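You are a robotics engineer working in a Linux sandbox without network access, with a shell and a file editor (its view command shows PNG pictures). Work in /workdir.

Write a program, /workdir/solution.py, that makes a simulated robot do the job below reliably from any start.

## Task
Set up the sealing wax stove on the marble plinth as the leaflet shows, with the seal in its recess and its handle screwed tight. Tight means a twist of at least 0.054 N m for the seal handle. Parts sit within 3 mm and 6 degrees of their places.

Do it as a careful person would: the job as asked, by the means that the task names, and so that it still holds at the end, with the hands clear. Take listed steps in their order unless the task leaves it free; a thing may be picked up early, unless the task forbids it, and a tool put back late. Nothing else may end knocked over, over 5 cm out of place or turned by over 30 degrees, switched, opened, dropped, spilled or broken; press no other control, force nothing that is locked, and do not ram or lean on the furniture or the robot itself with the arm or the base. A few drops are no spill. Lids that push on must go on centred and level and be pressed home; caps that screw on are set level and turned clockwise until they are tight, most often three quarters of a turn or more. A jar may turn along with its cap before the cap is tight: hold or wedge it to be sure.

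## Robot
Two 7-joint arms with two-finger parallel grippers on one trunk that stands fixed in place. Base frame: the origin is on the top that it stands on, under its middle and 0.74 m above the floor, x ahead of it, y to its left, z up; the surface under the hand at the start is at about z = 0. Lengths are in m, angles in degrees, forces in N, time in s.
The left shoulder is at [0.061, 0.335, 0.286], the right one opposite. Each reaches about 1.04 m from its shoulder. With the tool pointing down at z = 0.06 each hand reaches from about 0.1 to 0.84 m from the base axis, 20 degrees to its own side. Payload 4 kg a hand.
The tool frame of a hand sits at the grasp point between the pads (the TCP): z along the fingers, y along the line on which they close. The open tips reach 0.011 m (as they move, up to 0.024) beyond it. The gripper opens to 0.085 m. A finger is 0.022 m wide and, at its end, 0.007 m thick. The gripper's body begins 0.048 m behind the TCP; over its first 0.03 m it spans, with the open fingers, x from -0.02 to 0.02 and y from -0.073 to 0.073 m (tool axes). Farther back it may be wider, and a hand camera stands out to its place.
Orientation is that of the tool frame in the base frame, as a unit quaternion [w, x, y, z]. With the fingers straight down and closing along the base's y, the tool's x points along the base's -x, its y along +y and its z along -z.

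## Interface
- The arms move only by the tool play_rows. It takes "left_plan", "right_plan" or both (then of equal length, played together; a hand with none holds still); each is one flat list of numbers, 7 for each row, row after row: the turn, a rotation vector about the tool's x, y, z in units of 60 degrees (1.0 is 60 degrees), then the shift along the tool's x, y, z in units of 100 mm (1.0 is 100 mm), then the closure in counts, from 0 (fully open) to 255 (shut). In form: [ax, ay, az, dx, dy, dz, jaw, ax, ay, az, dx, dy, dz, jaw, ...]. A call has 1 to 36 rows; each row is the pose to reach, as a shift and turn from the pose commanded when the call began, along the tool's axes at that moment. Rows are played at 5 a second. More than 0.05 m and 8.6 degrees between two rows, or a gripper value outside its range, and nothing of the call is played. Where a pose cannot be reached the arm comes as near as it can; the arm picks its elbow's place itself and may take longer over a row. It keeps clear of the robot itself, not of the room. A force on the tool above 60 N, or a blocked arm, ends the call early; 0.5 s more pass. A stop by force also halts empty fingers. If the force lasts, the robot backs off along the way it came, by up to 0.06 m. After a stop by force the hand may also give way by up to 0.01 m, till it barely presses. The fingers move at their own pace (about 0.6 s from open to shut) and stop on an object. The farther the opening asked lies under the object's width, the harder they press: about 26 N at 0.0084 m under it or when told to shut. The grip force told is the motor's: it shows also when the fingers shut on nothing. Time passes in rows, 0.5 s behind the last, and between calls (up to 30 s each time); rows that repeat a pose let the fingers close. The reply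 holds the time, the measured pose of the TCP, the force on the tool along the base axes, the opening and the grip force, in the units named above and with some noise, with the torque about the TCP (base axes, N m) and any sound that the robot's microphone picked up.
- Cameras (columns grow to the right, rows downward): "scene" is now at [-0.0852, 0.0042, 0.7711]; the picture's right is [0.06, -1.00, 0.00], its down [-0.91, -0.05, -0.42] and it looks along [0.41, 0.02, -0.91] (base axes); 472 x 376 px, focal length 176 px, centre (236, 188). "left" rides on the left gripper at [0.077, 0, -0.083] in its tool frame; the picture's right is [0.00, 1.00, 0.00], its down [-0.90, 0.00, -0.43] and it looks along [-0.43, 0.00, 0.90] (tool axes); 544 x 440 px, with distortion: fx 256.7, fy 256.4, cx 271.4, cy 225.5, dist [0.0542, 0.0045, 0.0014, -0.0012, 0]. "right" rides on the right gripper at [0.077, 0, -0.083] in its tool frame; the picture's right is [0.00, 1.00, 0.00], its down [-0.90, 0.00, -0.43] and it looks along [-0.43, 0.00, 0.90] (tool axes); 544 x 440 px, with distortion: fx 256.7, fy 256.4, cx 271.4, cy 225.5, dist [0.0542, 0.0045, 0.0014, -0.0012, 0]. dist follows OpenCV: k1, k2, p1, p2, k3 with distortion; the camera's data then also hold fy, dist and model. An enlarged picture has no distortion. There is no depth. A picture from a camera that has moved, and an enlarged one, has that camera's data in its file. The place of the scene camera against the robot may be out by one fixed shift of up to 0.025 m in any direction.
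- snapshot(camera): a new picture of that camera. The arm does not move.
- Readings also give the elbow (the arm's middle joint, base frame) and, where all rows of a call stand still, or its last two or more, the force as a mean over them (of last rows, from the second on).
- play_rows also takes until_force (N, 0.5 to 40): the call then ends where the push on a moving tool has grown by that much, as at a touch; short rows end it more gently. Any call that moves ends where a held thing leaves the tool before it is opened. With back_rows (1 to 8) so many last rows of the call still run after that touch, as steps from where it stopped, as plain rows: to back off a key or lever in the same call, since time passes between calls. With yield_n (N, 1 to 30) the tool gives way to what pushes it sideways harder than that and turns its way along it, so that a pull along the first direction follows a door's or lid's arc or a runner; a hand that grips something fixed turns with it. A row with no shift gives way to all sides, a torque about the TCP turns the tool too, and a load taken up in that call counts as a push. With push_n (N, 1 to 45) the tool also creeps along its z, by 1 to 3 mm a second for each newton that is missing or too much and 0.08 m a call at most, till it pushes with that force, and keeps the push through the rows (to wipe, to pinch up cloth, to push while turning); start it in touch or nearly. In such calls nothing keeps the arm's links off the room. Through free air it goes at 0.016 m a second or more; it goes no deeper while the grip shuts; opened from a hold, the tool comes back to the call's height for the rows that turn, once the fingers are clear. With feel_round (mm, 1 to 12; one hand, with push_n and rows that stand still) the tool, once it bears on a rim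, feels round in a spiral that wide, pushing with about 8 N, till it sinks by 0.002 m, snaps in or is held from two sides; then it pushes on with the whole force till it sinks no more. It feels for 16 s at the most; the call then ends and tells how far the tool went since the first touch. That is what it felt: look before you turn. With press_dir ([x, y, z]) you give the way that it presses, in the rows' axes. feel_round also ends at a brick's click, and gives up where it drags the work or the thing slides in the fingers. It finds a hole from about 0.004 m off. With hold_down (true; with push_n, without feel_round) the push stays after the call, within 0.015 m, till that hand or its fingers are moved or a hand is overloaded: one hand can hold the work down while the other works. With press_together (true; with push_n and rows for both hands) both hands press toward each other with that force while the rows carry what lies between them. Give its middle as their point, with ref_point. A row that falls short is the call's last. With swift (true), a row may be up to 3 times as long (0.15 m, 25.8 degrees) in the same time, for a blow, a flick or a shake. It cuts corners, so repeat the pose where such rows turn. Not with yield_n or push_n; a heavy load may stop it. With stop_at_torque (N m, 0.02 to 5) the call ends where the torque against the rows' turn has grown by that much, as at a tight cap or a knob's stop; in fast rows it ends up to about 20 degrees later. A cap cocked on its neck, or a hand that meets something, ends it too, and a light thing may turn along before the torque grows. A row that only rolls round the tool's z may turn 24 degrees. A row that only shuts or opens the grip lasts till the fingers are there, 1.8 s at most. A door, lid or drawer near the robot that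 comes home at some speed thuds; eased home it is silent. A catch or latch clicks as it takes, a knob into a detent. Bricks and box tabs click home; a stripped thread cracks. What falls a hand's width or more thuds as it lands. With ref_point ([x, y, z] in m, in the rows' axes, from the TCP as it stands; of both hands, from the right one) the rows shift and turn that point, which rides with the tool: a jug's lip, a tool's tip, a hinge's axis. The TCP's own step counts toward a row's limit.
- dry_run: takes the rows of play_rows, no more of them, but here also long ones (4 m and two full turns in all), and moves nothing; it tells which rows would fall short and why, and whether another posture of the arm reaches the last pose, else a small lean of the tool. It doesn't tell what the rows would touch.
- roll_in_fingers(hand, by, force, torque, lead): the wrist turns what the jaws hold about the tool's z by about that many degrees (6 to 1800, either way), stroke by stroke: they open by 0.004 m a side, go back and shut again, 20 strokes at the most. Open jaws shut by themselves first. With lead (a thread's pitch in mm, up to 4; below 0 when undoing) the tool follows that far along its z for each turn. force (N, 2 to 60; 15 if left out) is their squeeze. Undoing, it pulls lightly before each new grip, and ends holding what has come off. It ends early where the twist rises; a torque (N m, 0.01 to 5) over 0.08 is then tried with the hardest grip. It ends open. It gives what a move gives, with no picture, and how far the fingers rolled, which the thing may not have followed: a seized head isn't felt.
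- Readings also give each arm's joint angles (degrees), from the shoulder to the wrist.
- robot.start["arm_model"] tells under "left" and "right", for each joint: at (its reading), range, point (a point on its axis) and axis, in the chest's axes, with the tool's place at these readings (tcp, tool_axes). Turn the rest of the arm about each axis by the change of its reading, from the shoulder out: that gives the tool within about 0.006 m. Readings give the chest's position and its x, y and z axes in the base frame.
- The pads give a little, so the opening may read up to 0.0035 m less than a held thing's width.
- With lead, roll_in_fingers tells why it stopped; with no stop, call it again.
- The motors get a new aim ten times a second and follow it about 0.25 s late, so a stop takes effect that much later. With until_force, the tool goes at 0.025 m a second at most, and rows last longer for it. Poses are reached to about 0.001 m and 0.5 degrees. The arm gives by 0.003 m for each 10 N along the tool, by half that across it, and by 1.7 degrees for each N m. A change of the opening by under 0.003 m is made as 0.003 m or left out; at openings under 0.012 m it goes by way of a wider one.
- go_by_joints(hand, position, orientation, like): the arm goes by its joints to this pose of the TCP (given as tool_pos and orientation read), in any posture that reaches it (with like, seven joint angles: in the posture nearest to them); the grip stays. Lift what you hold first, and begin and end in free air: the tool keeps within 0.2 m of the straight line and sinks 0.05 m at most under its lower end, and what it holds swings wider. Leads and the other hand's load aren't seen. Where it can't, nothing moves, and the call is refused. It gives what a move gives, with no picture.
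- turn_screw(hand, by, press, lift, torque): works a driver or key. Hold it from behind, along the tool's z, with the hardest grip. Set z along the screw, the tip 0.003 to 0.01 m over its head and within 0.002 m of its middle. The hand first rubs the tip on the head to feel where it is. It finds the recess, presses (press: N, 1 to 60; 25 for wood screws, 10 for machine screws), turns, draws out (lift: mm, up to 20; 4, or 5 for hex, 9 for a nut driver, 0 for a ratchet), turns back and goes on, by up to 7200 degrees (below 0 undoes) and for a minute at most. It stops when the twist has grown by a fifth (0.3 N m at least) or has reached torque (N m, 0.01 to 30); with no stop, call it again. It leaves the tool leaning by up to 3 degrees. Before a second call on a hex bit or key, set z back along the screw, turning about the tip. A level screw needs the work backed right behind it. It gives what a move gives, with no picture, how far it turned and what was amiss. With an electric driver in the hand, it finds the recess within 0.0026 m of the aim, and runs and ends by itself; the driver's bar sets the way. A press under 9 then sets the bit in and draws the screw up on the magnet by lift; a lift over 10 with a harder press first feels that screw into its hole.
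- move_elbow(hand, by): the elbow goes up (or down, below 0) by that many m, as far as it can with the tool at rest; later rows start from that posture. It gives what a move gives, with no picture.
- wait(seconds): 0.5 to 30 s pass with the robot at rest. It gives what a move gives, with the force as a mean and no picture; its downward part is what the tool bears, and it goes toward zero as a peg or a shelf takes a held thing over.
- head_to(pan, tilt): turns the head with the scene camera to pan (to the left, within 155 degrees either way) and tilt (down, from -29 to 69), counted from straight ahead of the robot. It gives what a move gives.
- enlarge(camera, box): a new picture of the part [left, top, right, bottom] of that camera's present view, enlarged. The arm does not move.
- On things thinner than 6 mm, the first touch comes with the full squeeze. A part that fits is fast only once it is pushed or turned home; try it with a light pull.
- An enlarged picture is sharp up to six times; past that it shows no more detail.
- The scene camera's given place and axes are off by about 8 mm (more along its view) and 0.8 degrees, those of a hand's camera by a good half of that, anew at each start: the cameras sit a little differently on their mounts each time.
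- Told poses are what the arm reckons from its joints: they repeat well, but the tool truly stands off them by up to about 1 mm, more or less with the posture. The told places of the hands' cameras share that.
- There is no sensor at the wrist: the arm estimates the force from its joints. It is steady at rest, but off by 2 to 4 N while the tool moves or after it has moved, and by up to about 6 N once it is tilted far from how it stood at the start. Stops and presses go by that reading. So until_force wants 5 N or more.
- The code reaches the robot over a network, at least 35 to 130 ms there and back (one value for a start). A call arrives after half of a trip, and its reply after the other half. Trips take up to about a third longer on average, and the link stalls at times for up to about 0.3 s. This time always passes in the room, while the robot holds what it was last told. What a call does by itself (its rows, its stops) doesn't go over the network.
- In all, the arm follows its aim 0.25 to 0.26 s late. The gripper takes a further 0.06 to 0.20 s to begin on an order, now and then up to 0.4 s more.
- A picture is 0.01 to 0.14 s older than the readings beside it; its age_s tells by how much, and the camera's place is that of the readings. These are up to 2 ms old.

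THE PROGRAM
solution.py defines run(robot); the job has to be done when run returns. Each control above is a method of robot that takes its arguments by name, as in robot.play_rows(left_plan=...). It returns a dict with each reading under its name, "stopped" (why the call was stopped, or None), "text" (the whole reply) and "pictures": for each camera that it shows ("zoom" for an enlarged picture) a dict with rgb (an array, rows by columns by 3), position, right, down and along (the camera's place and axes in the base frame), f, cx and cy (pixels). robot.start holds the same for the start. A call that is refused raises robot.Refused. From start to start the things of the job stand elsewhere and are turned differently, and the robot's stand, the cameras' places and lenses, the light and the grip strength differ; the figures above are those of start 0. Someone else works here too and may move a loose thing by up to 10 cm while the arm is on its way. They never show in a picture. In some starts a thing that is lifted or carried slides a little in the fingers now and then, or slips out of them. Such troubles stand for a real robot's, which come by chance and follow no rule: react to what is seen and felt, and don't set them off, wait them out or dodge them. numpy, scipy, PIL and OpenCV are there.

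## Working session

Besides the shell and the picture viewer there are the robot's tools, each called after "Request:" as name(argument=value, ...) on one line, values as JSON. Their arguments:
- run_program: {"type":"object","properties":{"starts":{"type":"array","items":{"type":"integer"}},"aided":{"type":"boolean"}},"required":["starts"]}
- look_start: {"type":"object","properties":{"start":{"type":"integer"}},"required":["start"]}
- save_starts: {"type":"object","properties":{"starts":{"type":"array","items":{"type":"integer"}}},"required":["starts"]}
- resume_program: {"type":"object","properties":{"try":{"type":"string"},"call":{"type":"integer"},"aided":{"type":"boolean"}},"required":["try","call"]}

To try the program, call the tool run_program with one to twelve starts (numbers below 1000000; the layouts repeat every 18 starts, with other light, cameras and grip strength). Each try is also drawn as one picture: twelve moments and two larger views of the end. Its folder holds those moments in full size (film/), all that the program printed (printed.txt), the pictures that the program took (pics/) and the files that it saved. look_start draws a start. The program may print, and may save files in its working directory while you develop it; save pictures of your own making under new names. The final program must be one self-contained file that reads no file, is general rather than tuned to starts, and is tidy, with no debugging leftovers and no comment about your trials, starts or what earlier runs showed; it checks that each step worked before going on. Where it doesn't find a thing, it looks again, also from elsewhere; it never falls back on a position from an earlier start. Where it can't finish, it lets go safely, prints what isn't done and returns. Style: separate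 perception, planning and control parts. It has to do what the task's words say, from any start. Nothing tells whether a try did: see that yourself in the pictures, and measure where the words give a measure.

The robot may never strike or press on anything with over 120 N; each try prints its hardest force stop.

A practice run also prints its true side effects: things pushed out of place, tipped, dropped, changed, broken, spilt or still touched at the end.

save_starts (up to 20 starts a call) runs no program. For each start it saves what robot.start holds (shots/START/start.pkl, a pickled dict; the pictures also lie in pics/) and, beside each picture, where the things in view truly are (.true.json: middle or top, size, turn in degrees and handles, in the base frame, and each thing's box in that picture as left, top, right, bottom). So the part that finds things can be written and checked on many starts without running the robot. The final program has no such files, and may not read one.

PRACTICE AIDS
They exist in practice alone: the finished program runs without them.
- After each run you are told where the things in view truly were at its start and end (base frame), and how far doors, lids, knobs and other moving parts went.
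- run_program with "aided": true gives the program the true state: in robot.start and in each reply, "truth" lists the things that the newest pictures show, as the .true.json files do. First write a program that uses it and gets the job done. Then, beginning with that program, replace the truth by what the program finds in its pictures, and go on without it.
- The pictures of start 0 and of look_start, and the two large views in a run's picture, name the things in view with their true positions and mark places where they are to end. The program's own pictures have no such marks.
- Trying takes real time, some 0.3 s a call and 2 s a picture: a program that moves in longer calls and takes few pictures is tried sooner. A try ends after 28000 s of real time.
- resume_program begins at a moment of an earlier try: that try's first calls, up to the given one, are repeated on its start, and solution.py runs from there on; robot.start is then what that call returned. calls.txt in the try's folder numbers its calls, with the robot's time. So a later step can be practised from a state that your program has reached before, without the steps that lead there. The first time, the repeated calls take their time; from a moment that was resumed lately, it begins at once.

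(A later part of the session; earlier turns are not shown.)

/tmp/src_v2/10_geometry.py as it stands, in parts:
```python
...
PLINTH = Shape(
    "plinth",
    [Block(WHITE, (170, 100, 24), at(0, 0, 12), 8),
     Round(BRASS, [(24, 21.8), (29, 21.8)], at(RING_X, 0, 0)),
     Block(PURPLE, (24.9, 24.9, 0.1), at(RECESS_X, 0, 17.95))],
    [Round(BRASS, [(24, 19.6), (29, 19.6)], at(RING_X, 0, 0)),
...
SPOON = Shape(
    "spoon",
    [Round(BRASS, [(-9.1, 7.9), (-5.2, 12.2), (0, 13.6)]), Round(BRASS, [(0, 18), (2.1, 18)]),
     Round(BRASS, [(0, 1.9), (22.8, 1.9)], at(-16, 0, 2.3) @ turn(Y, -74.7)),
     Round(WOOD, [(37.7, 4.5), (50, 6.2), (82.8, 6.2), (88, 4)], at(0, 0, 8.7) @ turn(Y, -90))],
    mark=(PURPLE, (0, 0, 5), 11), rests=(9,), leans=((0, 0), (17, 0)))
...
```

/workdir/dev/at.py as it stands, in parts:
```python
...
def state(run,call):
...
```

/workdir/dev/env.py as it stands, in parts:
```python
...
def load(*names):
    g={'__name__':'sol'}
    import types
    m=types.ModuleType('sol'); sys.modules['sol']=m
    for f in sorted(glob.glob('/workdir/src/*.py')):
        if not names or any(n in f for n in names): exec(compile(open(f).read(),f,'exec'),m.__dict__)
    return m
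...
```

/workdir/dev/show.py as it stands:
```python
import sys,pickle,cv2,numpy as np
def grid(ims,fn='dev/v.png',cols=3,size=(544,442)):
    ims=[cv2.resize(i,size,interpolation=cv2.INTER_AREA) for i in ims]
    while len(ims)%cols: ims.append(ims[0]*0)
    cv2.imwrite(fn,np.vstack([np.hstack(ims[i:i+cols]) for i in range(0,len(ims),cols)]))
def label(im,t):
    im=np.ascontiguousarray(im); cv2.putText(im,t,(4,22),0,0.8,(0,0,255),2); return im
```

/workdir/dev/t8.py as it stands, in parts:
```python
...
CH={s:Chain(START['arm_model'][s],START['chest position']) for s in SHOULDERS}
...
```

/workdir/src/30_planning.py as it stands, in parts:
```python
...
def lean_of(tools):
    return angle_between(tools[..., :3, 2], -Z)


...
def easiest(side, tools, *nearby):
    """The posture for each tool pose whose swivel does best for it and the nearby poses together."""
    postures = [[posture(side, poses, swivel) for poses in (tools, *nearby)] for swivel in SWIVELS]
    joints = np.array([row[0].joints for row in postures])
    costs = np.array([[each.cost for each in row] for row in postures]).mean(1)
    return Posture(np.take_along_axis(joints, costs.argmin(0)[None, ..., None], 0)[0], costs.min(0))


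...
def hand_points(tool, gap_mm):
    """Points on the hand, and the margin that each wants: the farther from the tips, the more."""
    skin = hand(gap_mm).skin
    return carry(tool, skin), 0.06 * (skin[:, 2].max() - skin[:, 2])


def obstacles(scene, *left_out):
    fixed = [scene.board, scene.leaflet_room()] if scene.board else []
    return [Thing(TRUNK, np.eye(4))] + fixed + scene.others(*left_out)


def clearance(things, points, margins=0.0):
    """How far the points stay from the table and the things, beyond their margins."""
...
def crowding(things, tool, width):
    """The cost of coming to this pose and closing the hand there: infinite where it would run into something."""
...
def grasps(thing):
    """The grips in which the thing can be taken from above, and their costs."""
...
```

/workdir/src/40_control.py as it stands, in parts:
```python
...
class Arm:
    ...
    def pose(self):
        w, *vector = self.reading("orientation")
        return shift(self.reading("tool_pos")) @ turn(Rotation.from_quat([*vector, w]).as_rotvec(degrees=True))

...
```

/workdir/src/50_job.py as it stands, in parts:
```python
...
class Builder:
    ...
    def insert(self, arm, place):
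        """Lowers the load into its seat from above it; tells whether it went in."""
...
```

View /workdir/dev/v.png

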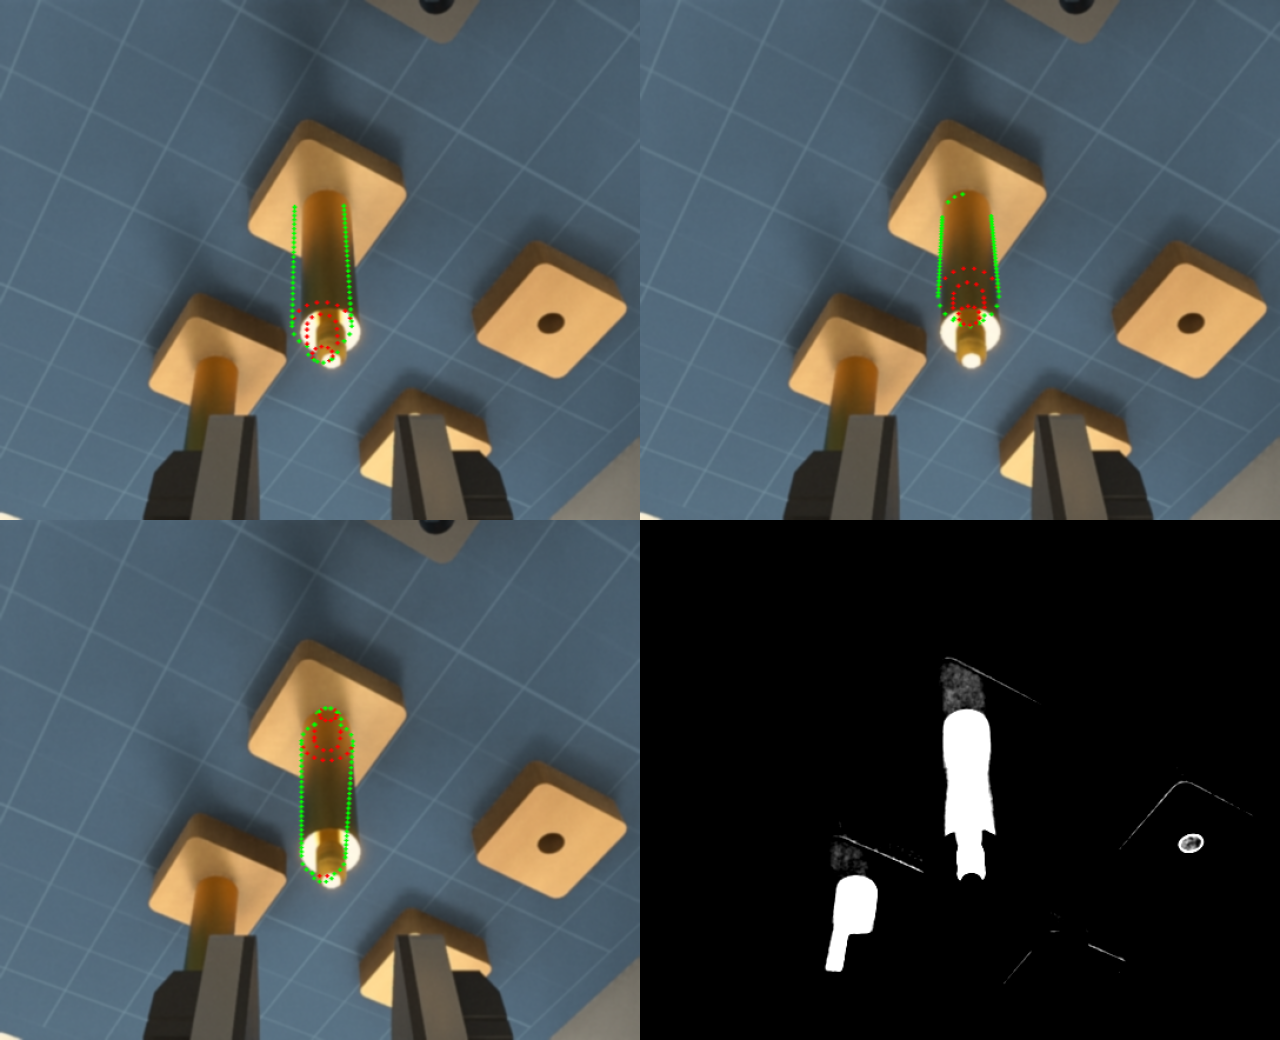

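```bash
cd /workdir && cat > /tmp/k.py <<'E'
import glob,cv2,numpy as np
for run in sorted(glob.glob('/workdir/runs/01[2-6]*')):
    fs=sorted(glob.glob(run+'/pics/*_zoom.png'))[:60:2]
    fr=[(cv2.imread(f)[...,1]>240).mean() for f in fs]
    if fr: print(run[-11:],np.round(np.percentile(fr,[50,90,100]),3),end=' | ')
E
python /tmp/k.py; cat > /tmp/k2.py <<'E'
import sys; sys.path.insert(0,'/workdir/dev')
from at import *
from t8 import CH,iq
sc,T,A,V,P=state('016_start33',151)
sp=[t for t in T if t.shape is SPOON][0]; pl=[t for t in T if t.shape is PLINTH][0]; Q={s:a['q'] for s,a in A.items()}
print(sc.leaflet_ends,sp.middle,sp.bottom,sp.pose[:3,0])
O=obstacles(sc,sp); grips,c=grasps(sp)
for g,cc in zip(grips,c):
    T_=sp.pose@g.pose
    pts,m=hand_points(T_,g.width+9); cl={o.shape.name:round(clearance([o],pts+[0,0,0],m)*1000,1) for o in O if o.shape.name in('leaflet','board')}
    print(f"lean{lean_of(T_):.0f} x{T_[:3,0].round(1)} c{cc:.1f} crowd{crowding(O,T_,g.width):.1f} tab{(pts[:,2]-m).min()*1000:.1f}",cl,[round(float(easiest(s,T_).cost),1) for s in Q])
E
python /tmp/k2.py
```

```text
/012_start0 [0.    0.001 0.003] | /012_start1 [0. 0. 0.] | 012_start10 [0.    0.038 0.148] | 012_start11 [0.    0.    0.001] | 012_start12 [0.    0.002 0.002] | 012_start13 [0. 0. 0.] | 012_start14 [0.    0.001 0.002] | /012_start2 [0.    0.    0.002] | /012_start3 [0. 0. 0.] | /012_start5 [0. 0. 0.] | /012_start6 [0. 0. 0.] | /012_start7 [0. 0. 0.] | /013_start0 [0.    0.006 0.007] | /013_start1 [0.    0.003 0.04 ] | /014_start0 [0.    0.004 0.007] | 014_start11 [0.    0.008 0.017] | 014_start12 [0.    0.    0.001] | 014_start14 [0.    0.004 0.005] | 015_start23 [0.    0.001 0.001] | 015_start24 [0.    0.002 0.048] | 015_start31 [0.    0.    0.001] | 015_start33 [0.    0.001 0.088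] | 016_start12 [0.    0.    0.044] | 016_start14 [0.    0.    0.004] | 016_start33 [0.    0.01  0.035] | pillar: it is no longer where it was
spoon: no hand can get at it
replay ended: end
[np.float64(-274.32100498725436), 310] [ 0.47 -0.37  0.02] 0.0004140728693741748 [-0.82  0.48  0.31]
lean60 x[ 0.5 -0.2 -0.9] c0.5 crowdinf tab-30.5 {'board': np.float64(-30.5), 'leaflet': np.float64(-30.5)} [inf, inf]
lean60 x[-0.4  0.3 -0.9] c0.0 crowdinf tab-30.5 {'board': np.float64(-30.5), 'leaflet': np.float64(-30.5)} [2.9, inf]
lean60 x[ 0.5 -0.2 -0.9] c0.7 crowdinf tab-29.2 {'board': np.float64(-29.2), 'leaflet': np.float64(-29.2)} [inf, inf]
lean60 x[-0.4  0.3 -0.9] c0.2 crowdinf tab-29.2 {'board': np.float64(-29.2), 'leaflet': np.float64(-29.2)} [2.9, inf]
lean50 x[ 0.6 -0.3 -0.8] c0.7 crowdinf tab-6.0 {'board': np.float64(-6.0), 'leaflet': np.float64(-6.0)} [inf, 3.6]
lean50 x[-0.5  0.4 -0.8] c0.0 crowdinf tab-6.0 {'board': np.float64(-12.3), 'leaflet': np.float64(-6.0)} [2.1, inf]
lean50 x[ 0.6 -0.3 -0.8] c0.9 crowdinf tab-4.4 {'board': np.float64(-4.4), 'leaflet': np.float64(-4.4)} [inf, 3.7]
lean50 x[-0.5  0.4 -0.8] c0.2 crowdinf tab-4.4 {'board': np.float64(-11.1), 'leaflet': np.float64(-4.4)} [2.1, inf]
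lean40 x[ 0.7 -0.4 -0.6] c0.8 crowdinf tab3.0 {'board': np.float64(-2.1), 'leaflet': np.float64(-4.6)} [inf, 1.4]
lean40 x[-0.6  0.4 -0.6] c0.0 crowdinf tab3.0 {'board': np.float64(-5.1), 'leaflet': np.float64(3.0)} [2.0, inf]
lean40 x[ 0.7 -0.4 -0.6] c1.0 crowdinf tab5.0 {'board': np.float64(-0.2), 'leaflet': np.float64(-3.7)} [inf, 1.4]
lean40 x[-0.6  0.4 -0.6] c0.2 crowdinf tab5.0 {'board': np.float64(-4.5), 'leaflet': np.float64(5.0)} [2.0, inf]
lean30 x[ 0.8 -0.4 -0.5] c0.8 crowdinf tab4.0 {'board': np.float64(-1.3), 'leaflet': np.float64(-5.0)} [inf, 0.6]
lean30 x[-0.7  0.5 -0.5] c0.0 crowdinf tab4.0 {'board': np.float64(-5.0), 'leaflet': np.float64(4.0)} [inf, 1.7]
lean30 x[ 0.8 -0.4 -0.5] c1.0 crowdinf tab6.2 {'board': np.float64(-0.3), 'leaflet': np.float64(-4.3)} [inf, 0.6]
lean30 x[-0.7  0.5 -0.5] c0.2 crowdinf tab6.2 {'board': np.float64(-4.5), 'leaflet': np.float64(6.2)} [inf, 1.7]
lean20 x[ 0.8 -0.5 -0.3] c0.9 crowdinf tab5.0 {'board': np.float64(-1.8), 'leaflet': np.float64(-4.7)} [inf, 0.3]
lean20 x[-0.8  0.5 -0.3] c0.0 crowdinf tab5.0 {'board': np.float64(-5.4), 'leaflet': np.float64(5.0)} [inf, 0.8]
lean20 x[ 0.8 -0.5 -0.3] c1.1 crowdinf tab7.4 {'board': np.float64(0.1), 'leaflet': np.float64(-4.2)} [inf, 0.3]
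lean20 x[-0.8  0.5 -0.3] c0.2 crowdinf tab7.4 {'board': np.float64(-3.2), 'leaflet': np.float64(7.4)} [inf, 0.8]
lean10 x[ 0.8 -0.5 -0.2] c0.9 crowdinf tab6.0 {'board': np.float64(-2.7), 'leaflet': np.float64(-5.5)} [inf, 0.1]
lean10 x[-0.8  0.5 -0.2] c0.0 crowdinf tab6.0 {'board': np.float64(-4.2), 'leaflet': np.float64(4.9)} [inf, 0.4]
lean10 x[ 0.8 -0.5 -0.2] c1.1 crowdinf tab8.5 {'board': np.float64(-0.2), 'leaflet': np.float64(-4.6)} [inf, 0.1]
lean10 x[-0.8  0.5 -0.2] c0.2 crowdinf tab8.5 {'board': np.float64(-2.1), 'leaflet': np.float64(6.4)} [inf, 0.4]
lean3 x[ 0.9 -0.5  0. ] c0.9 crowdinf tab7.2 {'board': np.float64(-3.4), 'leaflet': np.float64(-5.3)} [inf, 0.1]
lean3 x[-0.9  0.5 -0. ] c0.0 crowdinf tab7.2 {'board': np.float64(-3.4), 'leaflet': np.float64(-5.3)} [inf, 0.3]
lean3 x[ 0.9 -0.5  0. ] c1.1 crowdinf tab9.7 {'board': np.float64(-0.9), 'leaflet': np.float64(-4.1)} [inf, 0.1]
lean3 x[-0.9  0.5 -0. ] c0.2 crowdinf tab9.7 {'board': np.float64(-0.9), 'leaflet': np.float64(-4.1)} [inf, 0.3]
lean10 x[ 0.8 -0.5  0.2] c0.9 crowdinf tab6.0 {'board': np.float64(-4.2), 'leaflet': np.float64(4.9)} [inf, 0.4]
lean10 x[-0.8  0.5  0.2] c0.0 crowdinf tab6.0 {'board': np.float64(-2.7), 'leaflet': np.float64(-5.5)} [inf, 0.8]
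lean10 x[ 0.8 -0.5  0.2] c1.1 crowdinf tab8.5 {'board': np.float64(-2.1), 'leaflet': np.float64(6.4)} [inf, 0.4]
lean10 x[-0.8  0.5  0.2] c0.2 crowdinf tab8.5 {'board': np.float64(-0.2), 'leaflet': np.float64(-4.6)} [inf, 0.8]
lean20 x[ 0.8 -0.5  0.3] c0.9 crowdinf tab5.0 {'board': np.float64(-5.4), 'leaflet': np.float64(5.0)} [inf, 1.0]
lean20 x[-0.8  0.5  0.3] c0.0 crowdinf tab5.0 {'board': np.float64(-1.8), 'leaflet': np.float64(-4.7)} [inf, 1.3]
lean20 x[ 0.8 -0.5  0.3] c1.1 crowdinf tab7.4 {'board': np.float64(-3.2), 'leaflet': np.float64(7.4)} [inf, 1.0]
lean20 x[-0.8  0.5  0.3] c0.2 crowdinf tab7.4 {'board': np.float64(0.1), 'leaflet': np.float64(-4.2)} [inf, 1.3]
lean30 x[ 0.7 -0.5  0.5] c0.8 crowdinf tab4.0 {'board': np.float64(-5.0), 'leaflet': np.float64(4.0)} [inf, 2.5]
lean30 x[-0.8  0.4  0.5] c0.0 crowdinf tab4.0 {'board': np.float64(-1.3), 'leaflet': np.float64(-5.0)} [inf, 1.8]
lean30 x[ 0.7 -0.5  0.5] c1.0 crowdinf tab6.2 {'board': np.float64(-4.5), 'leaflet': np.float64(6.2)} [inf, 2.5]
lean30 x[-0.8  0.4  0.5] c0.2 crowdinf tab6.2 {'board': np.float64(-0.3), 'leaflet': np.float64(-4.3)} [inf, 1.8]
lean40 x[ 0.6 -0.4  0.6] c0.7 crowdinf tab3.0 {'board': np.float64(-5.1), 'leaflet': np.float64(3.0)} [2.0, inf]
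lean40 x[-0.7  0.4  0.6] c0.0 crowdinf tab3.0 {'board': np.float64(-2.1), 'leaflet': np.float64(-4.6)} [inf, 2.8]
lean40 x[ 0.6 -0.4  0.6] c0.9 crowdinf tab5.0 {'board': np.float64(-4.5), 'leaflet': np.float64(5.0)} [2.0, inf]
lean40 x[-0.7  0.4  0.6] c0.2 crowdinf tab5.0 {'board': np.float64(-0.2), 'leaflet': np.float64(-3.7)} [inf, 2.8]
lean50 x[ 0.5 -0.4  0.8] c0.6 crowdinf tab2.4 {'board': np.float64(-5.2), 'leaflet': np.float64(2.4)} [2.1, inf]
lean50 x[-0.6  0.3  0.8] c0.0 crowd7.0 tab2.4 {'board': np.float64(-1.4), 'leaflet': np.float64(0.6)} [inf, 5.0]
lean50 x[ 0.5 -0.4  0.8] c0.8 crowdinf tab4.0 {'board': np.float64(-5.5), 'leaflet': np.float64(4.0)} [2.1, inf]
lean50 x[-0.6  0.3  0.8] c0.2 crowd2.4 tab4.0 {'board': np.float64(0.2), 'leaflet': np.float64(1.6)} [inf, 5.1]
lean60 x[ 0.4 -0.3  0.9] c0.4 crowdinf tab2.1 {'board': np.float64(-5.6), 'leaflet': np.float64(2.1)} [3.2, inf]
lean60 x[-0.5  0.2  0.9] c0.0 crowdinf tab2.1 {'board': np.float64(-1.5), 'leaflet': np.float64(2.1)} [inf, inf]
lean60 x[ 0.4 -0.3  0.9] c0.6 crowdinf tab3.3 {'board': np.float64(-5.4), 'leaflet': np.float64(3.3)} [3.2, inf]
lean60 x[-0.5  0.2  0.9] c0.2 crowd2.3 tab3.3 {'board': np.float64(0.3), 'leaflet': np.float64(3.3)} [inf, inf]
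```

```bash
cd /workdir && python - <<'E'
import json,glob
for d in sorted(glob.glob('shots/*'),key=lambda s:int(s.split('/')[1])):
    T={}
    for f in glob.glob(d+'/pics/*.true.json')+glob.glob(d+'/*.true.json'):
        j=json.load(open(f)); j=j if isinstance(j,list) else j.get('things',j)
        for t in j: T[t['name']]=t
    l=T.get('wax stove leaflet'); b=T.get('blue project board')
    if l and b: print(d,l['centre'],b['centre'],round(l['centre'][1]-b['centre'][1],3),{k:v for k,v in l.items() if k in('size','yaw','tilt','foot_top_z')})
E
python - <<'E'
import sys; sys.path.insert(0,'/workdir/dev')
import glob,cv2
from show import *
ims=[]
for r in ('016_start33','016_start14','014_start0'):
    fs=sorted(glob.glob(f'/workdir/runs/{r}/pics/*_zoom.png')); ims+=[label(cv2.imread(fs[k]),r) for k in (2,4)]
grid(ims,'/workdir/dev/v.png',cols=3,size=(544,442))
E
```

```text
shots/0 [0.612, -0.038, 0.133] [0.34, 0.035, 0.012] -0.073 {'size': [0.42, 0.193, 0.265], 'yaw': -89.0, 'tilt': 0, 'foot_top_z': [0.0, 0.265]}
shots/1 [0.605, -0.097, 0.133] [0.34, -0.065, 0.012] -0.032 {'size': [0.42, 0.193, 0.265], 'yaw': -90.0, 'tilt': 0, 'foot_top_z': [0.0, 0.265]}
shots/2 [0.561, -0.142, 0.133] [0.29, -0.065, 0.012] -0.077 {'size': [0.42, 0.193, 0.265], 'yaw': -89.0, 'tilt': 0, 'foot_top_z': [0.0, 0.265]}
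shots/3 [0.613, -0.042, 0.133] [0.34, -0.065, 0.012] 0.023 {'size': [0.42, 0.193, 0.265], 'yaw': -90.0, 'tilt': 0, 'foot_top_z': [0.0, 0.265]}
shots/4 [0.604, -0.148, 0.133] [0.34, -0.065, 0.012] -0.083 {'size': [0.42, 0.193, 0.265], 'yaw': -92.0, 'tilt': 0, 'foot_top_z': [0.0, 0.265]}
shots/5 [0.6, -0.046, 0.133] [0.34, -0.065, 0.012] 0.019 {'size': [0.42, 0.193, 0.265], 'yaw': -88.0, 'tilt': 0, 'foot_top_z': [0.0, 0.265]}
shots/6 [0.609, -0.052, 0.133] [0.34, -0.065, 0.012] 0.013 {'size': [0.42, 0.193, 0.265], 'yaw': -91.0, 'tilt': 0, 'foot_top_z': [0.0, 0.265]}
shots/7 [0.604, -0.093, 0.133] [0.339, -0.072, 0.012] -0.021 {'size': [0.42, 0.193, 0.265], 'yaw': -92.0, 'tilt': 0, 'foot_top_z': [0.0, 0.265]}
shots/8 [0.595, -0.065, 0.133] [0.34, -0.065, 0.012] 0.0 {'size': [0.42, 0.193, 0.265], 'yaw': -90.0, 'tilt': 0, 'foot_top_z': [0.0, 0.265]}
shots/9 [0.55, -0.071, 0.133] [0.29, -0.065, 0.012] -0.006 {'size': [0.42, 0.193, 0.265], 'yaw': -91.0, 'tilt': 0, 'foot_top_z': [0.0, 0.265]}
shots/10 [0.614, -0.15, 0.133] [0.332, -0.118, 0.012] -0.032 {'size': [0.42, 0.193, 0.265], 'yaw': -90.0, 'tilt': 0, 'foot_top_z': [0.0, 0.265]}
shots/11 [0.597, 0.073, 0.133] [0.34, 0.035, 0.012] 0.038 {'size': [0.42, 0.193, 0.265], 'yaw': -89.0, 'tilt': 0, 'foot_top_z': [0.0, 0.265]}
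shots/12 [0.595, -0.065, 0.133] [0.34, -0.065, 0.012] 0.0 {'size': [0.42, 0.193, 0.265], 'yaw': -90.0, 'tilt': 0, 'foot_top_z': [0.0, 0.265]}
shots/13 [0.609, 0.049, 0.133] [0.34, -0.015, 0.012] 0.064 {'size': [0.42, 0.193, 0.265], 'yaw': -92.0, 'tilt': 0, 'foot_top_z': [0.0, 0.265]}
shots/14 [0.595, 0.047, 0.133] [0.34, 0.035, 0.012] 0.012 {'size': [0.42, 0.193, 0.265], 'yaw': -91.0, 'tilt': 0, 'foot_top_z': [0.0, 0.265]}
shots/15 [0.605, -0.06, 0.133] [0.34, -0.065, 0.012] 0.005 {'size': [0.42, 0.193, 0.265], 'yaw': -92.0, 'tilt': 0, 'foot_top_z': [0.0, 0.265]}
shots/16 [0.604, -0.176, 0.133] [0.341, -0.183, 0.012] 0.007 {'size': [0.42, 0.193, 0.265], 'yaw': -89.0, 'tilt': 0, 'foot_top_z': [0.0, 0.265]}
shots/17 [0.556, -0.21, 0.133] [0.29, -0.115, 0.012] -0.095 {'size': [0.42, 0.193, 0.265], 'yaw': -88.0, 'tilt': 0, 'foot_top_z': [0.0, 0.265]}
shots/22 [0.604, -0.148, 0.133] [0.34, -0.065, 0.012] -0.083 {'size': [0.42, 0.193, 0.265], 'yaw': -92.0, 'tilt': 0, 'foot_top_z': [0.0, 0.265]}
shots/40 [0.604, -0.148, 0.133] [0.34, -0.065, 0.012] -0.083 {'size': [0.42, 0.193, 0.265], 'yaw': -92.0, 'tilt': 0, 'foot_top_z': [0.0, 0.265]}
shots/58 [0.604, -0.148, 0.133] [0.34, -0.065, 0.012] -0.083 {'size': [0.42, 0.193, 0.265], 'yaw': -92.0, 'tilt': 0, 'foot_top_z': [0.0, 0.265]}
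```

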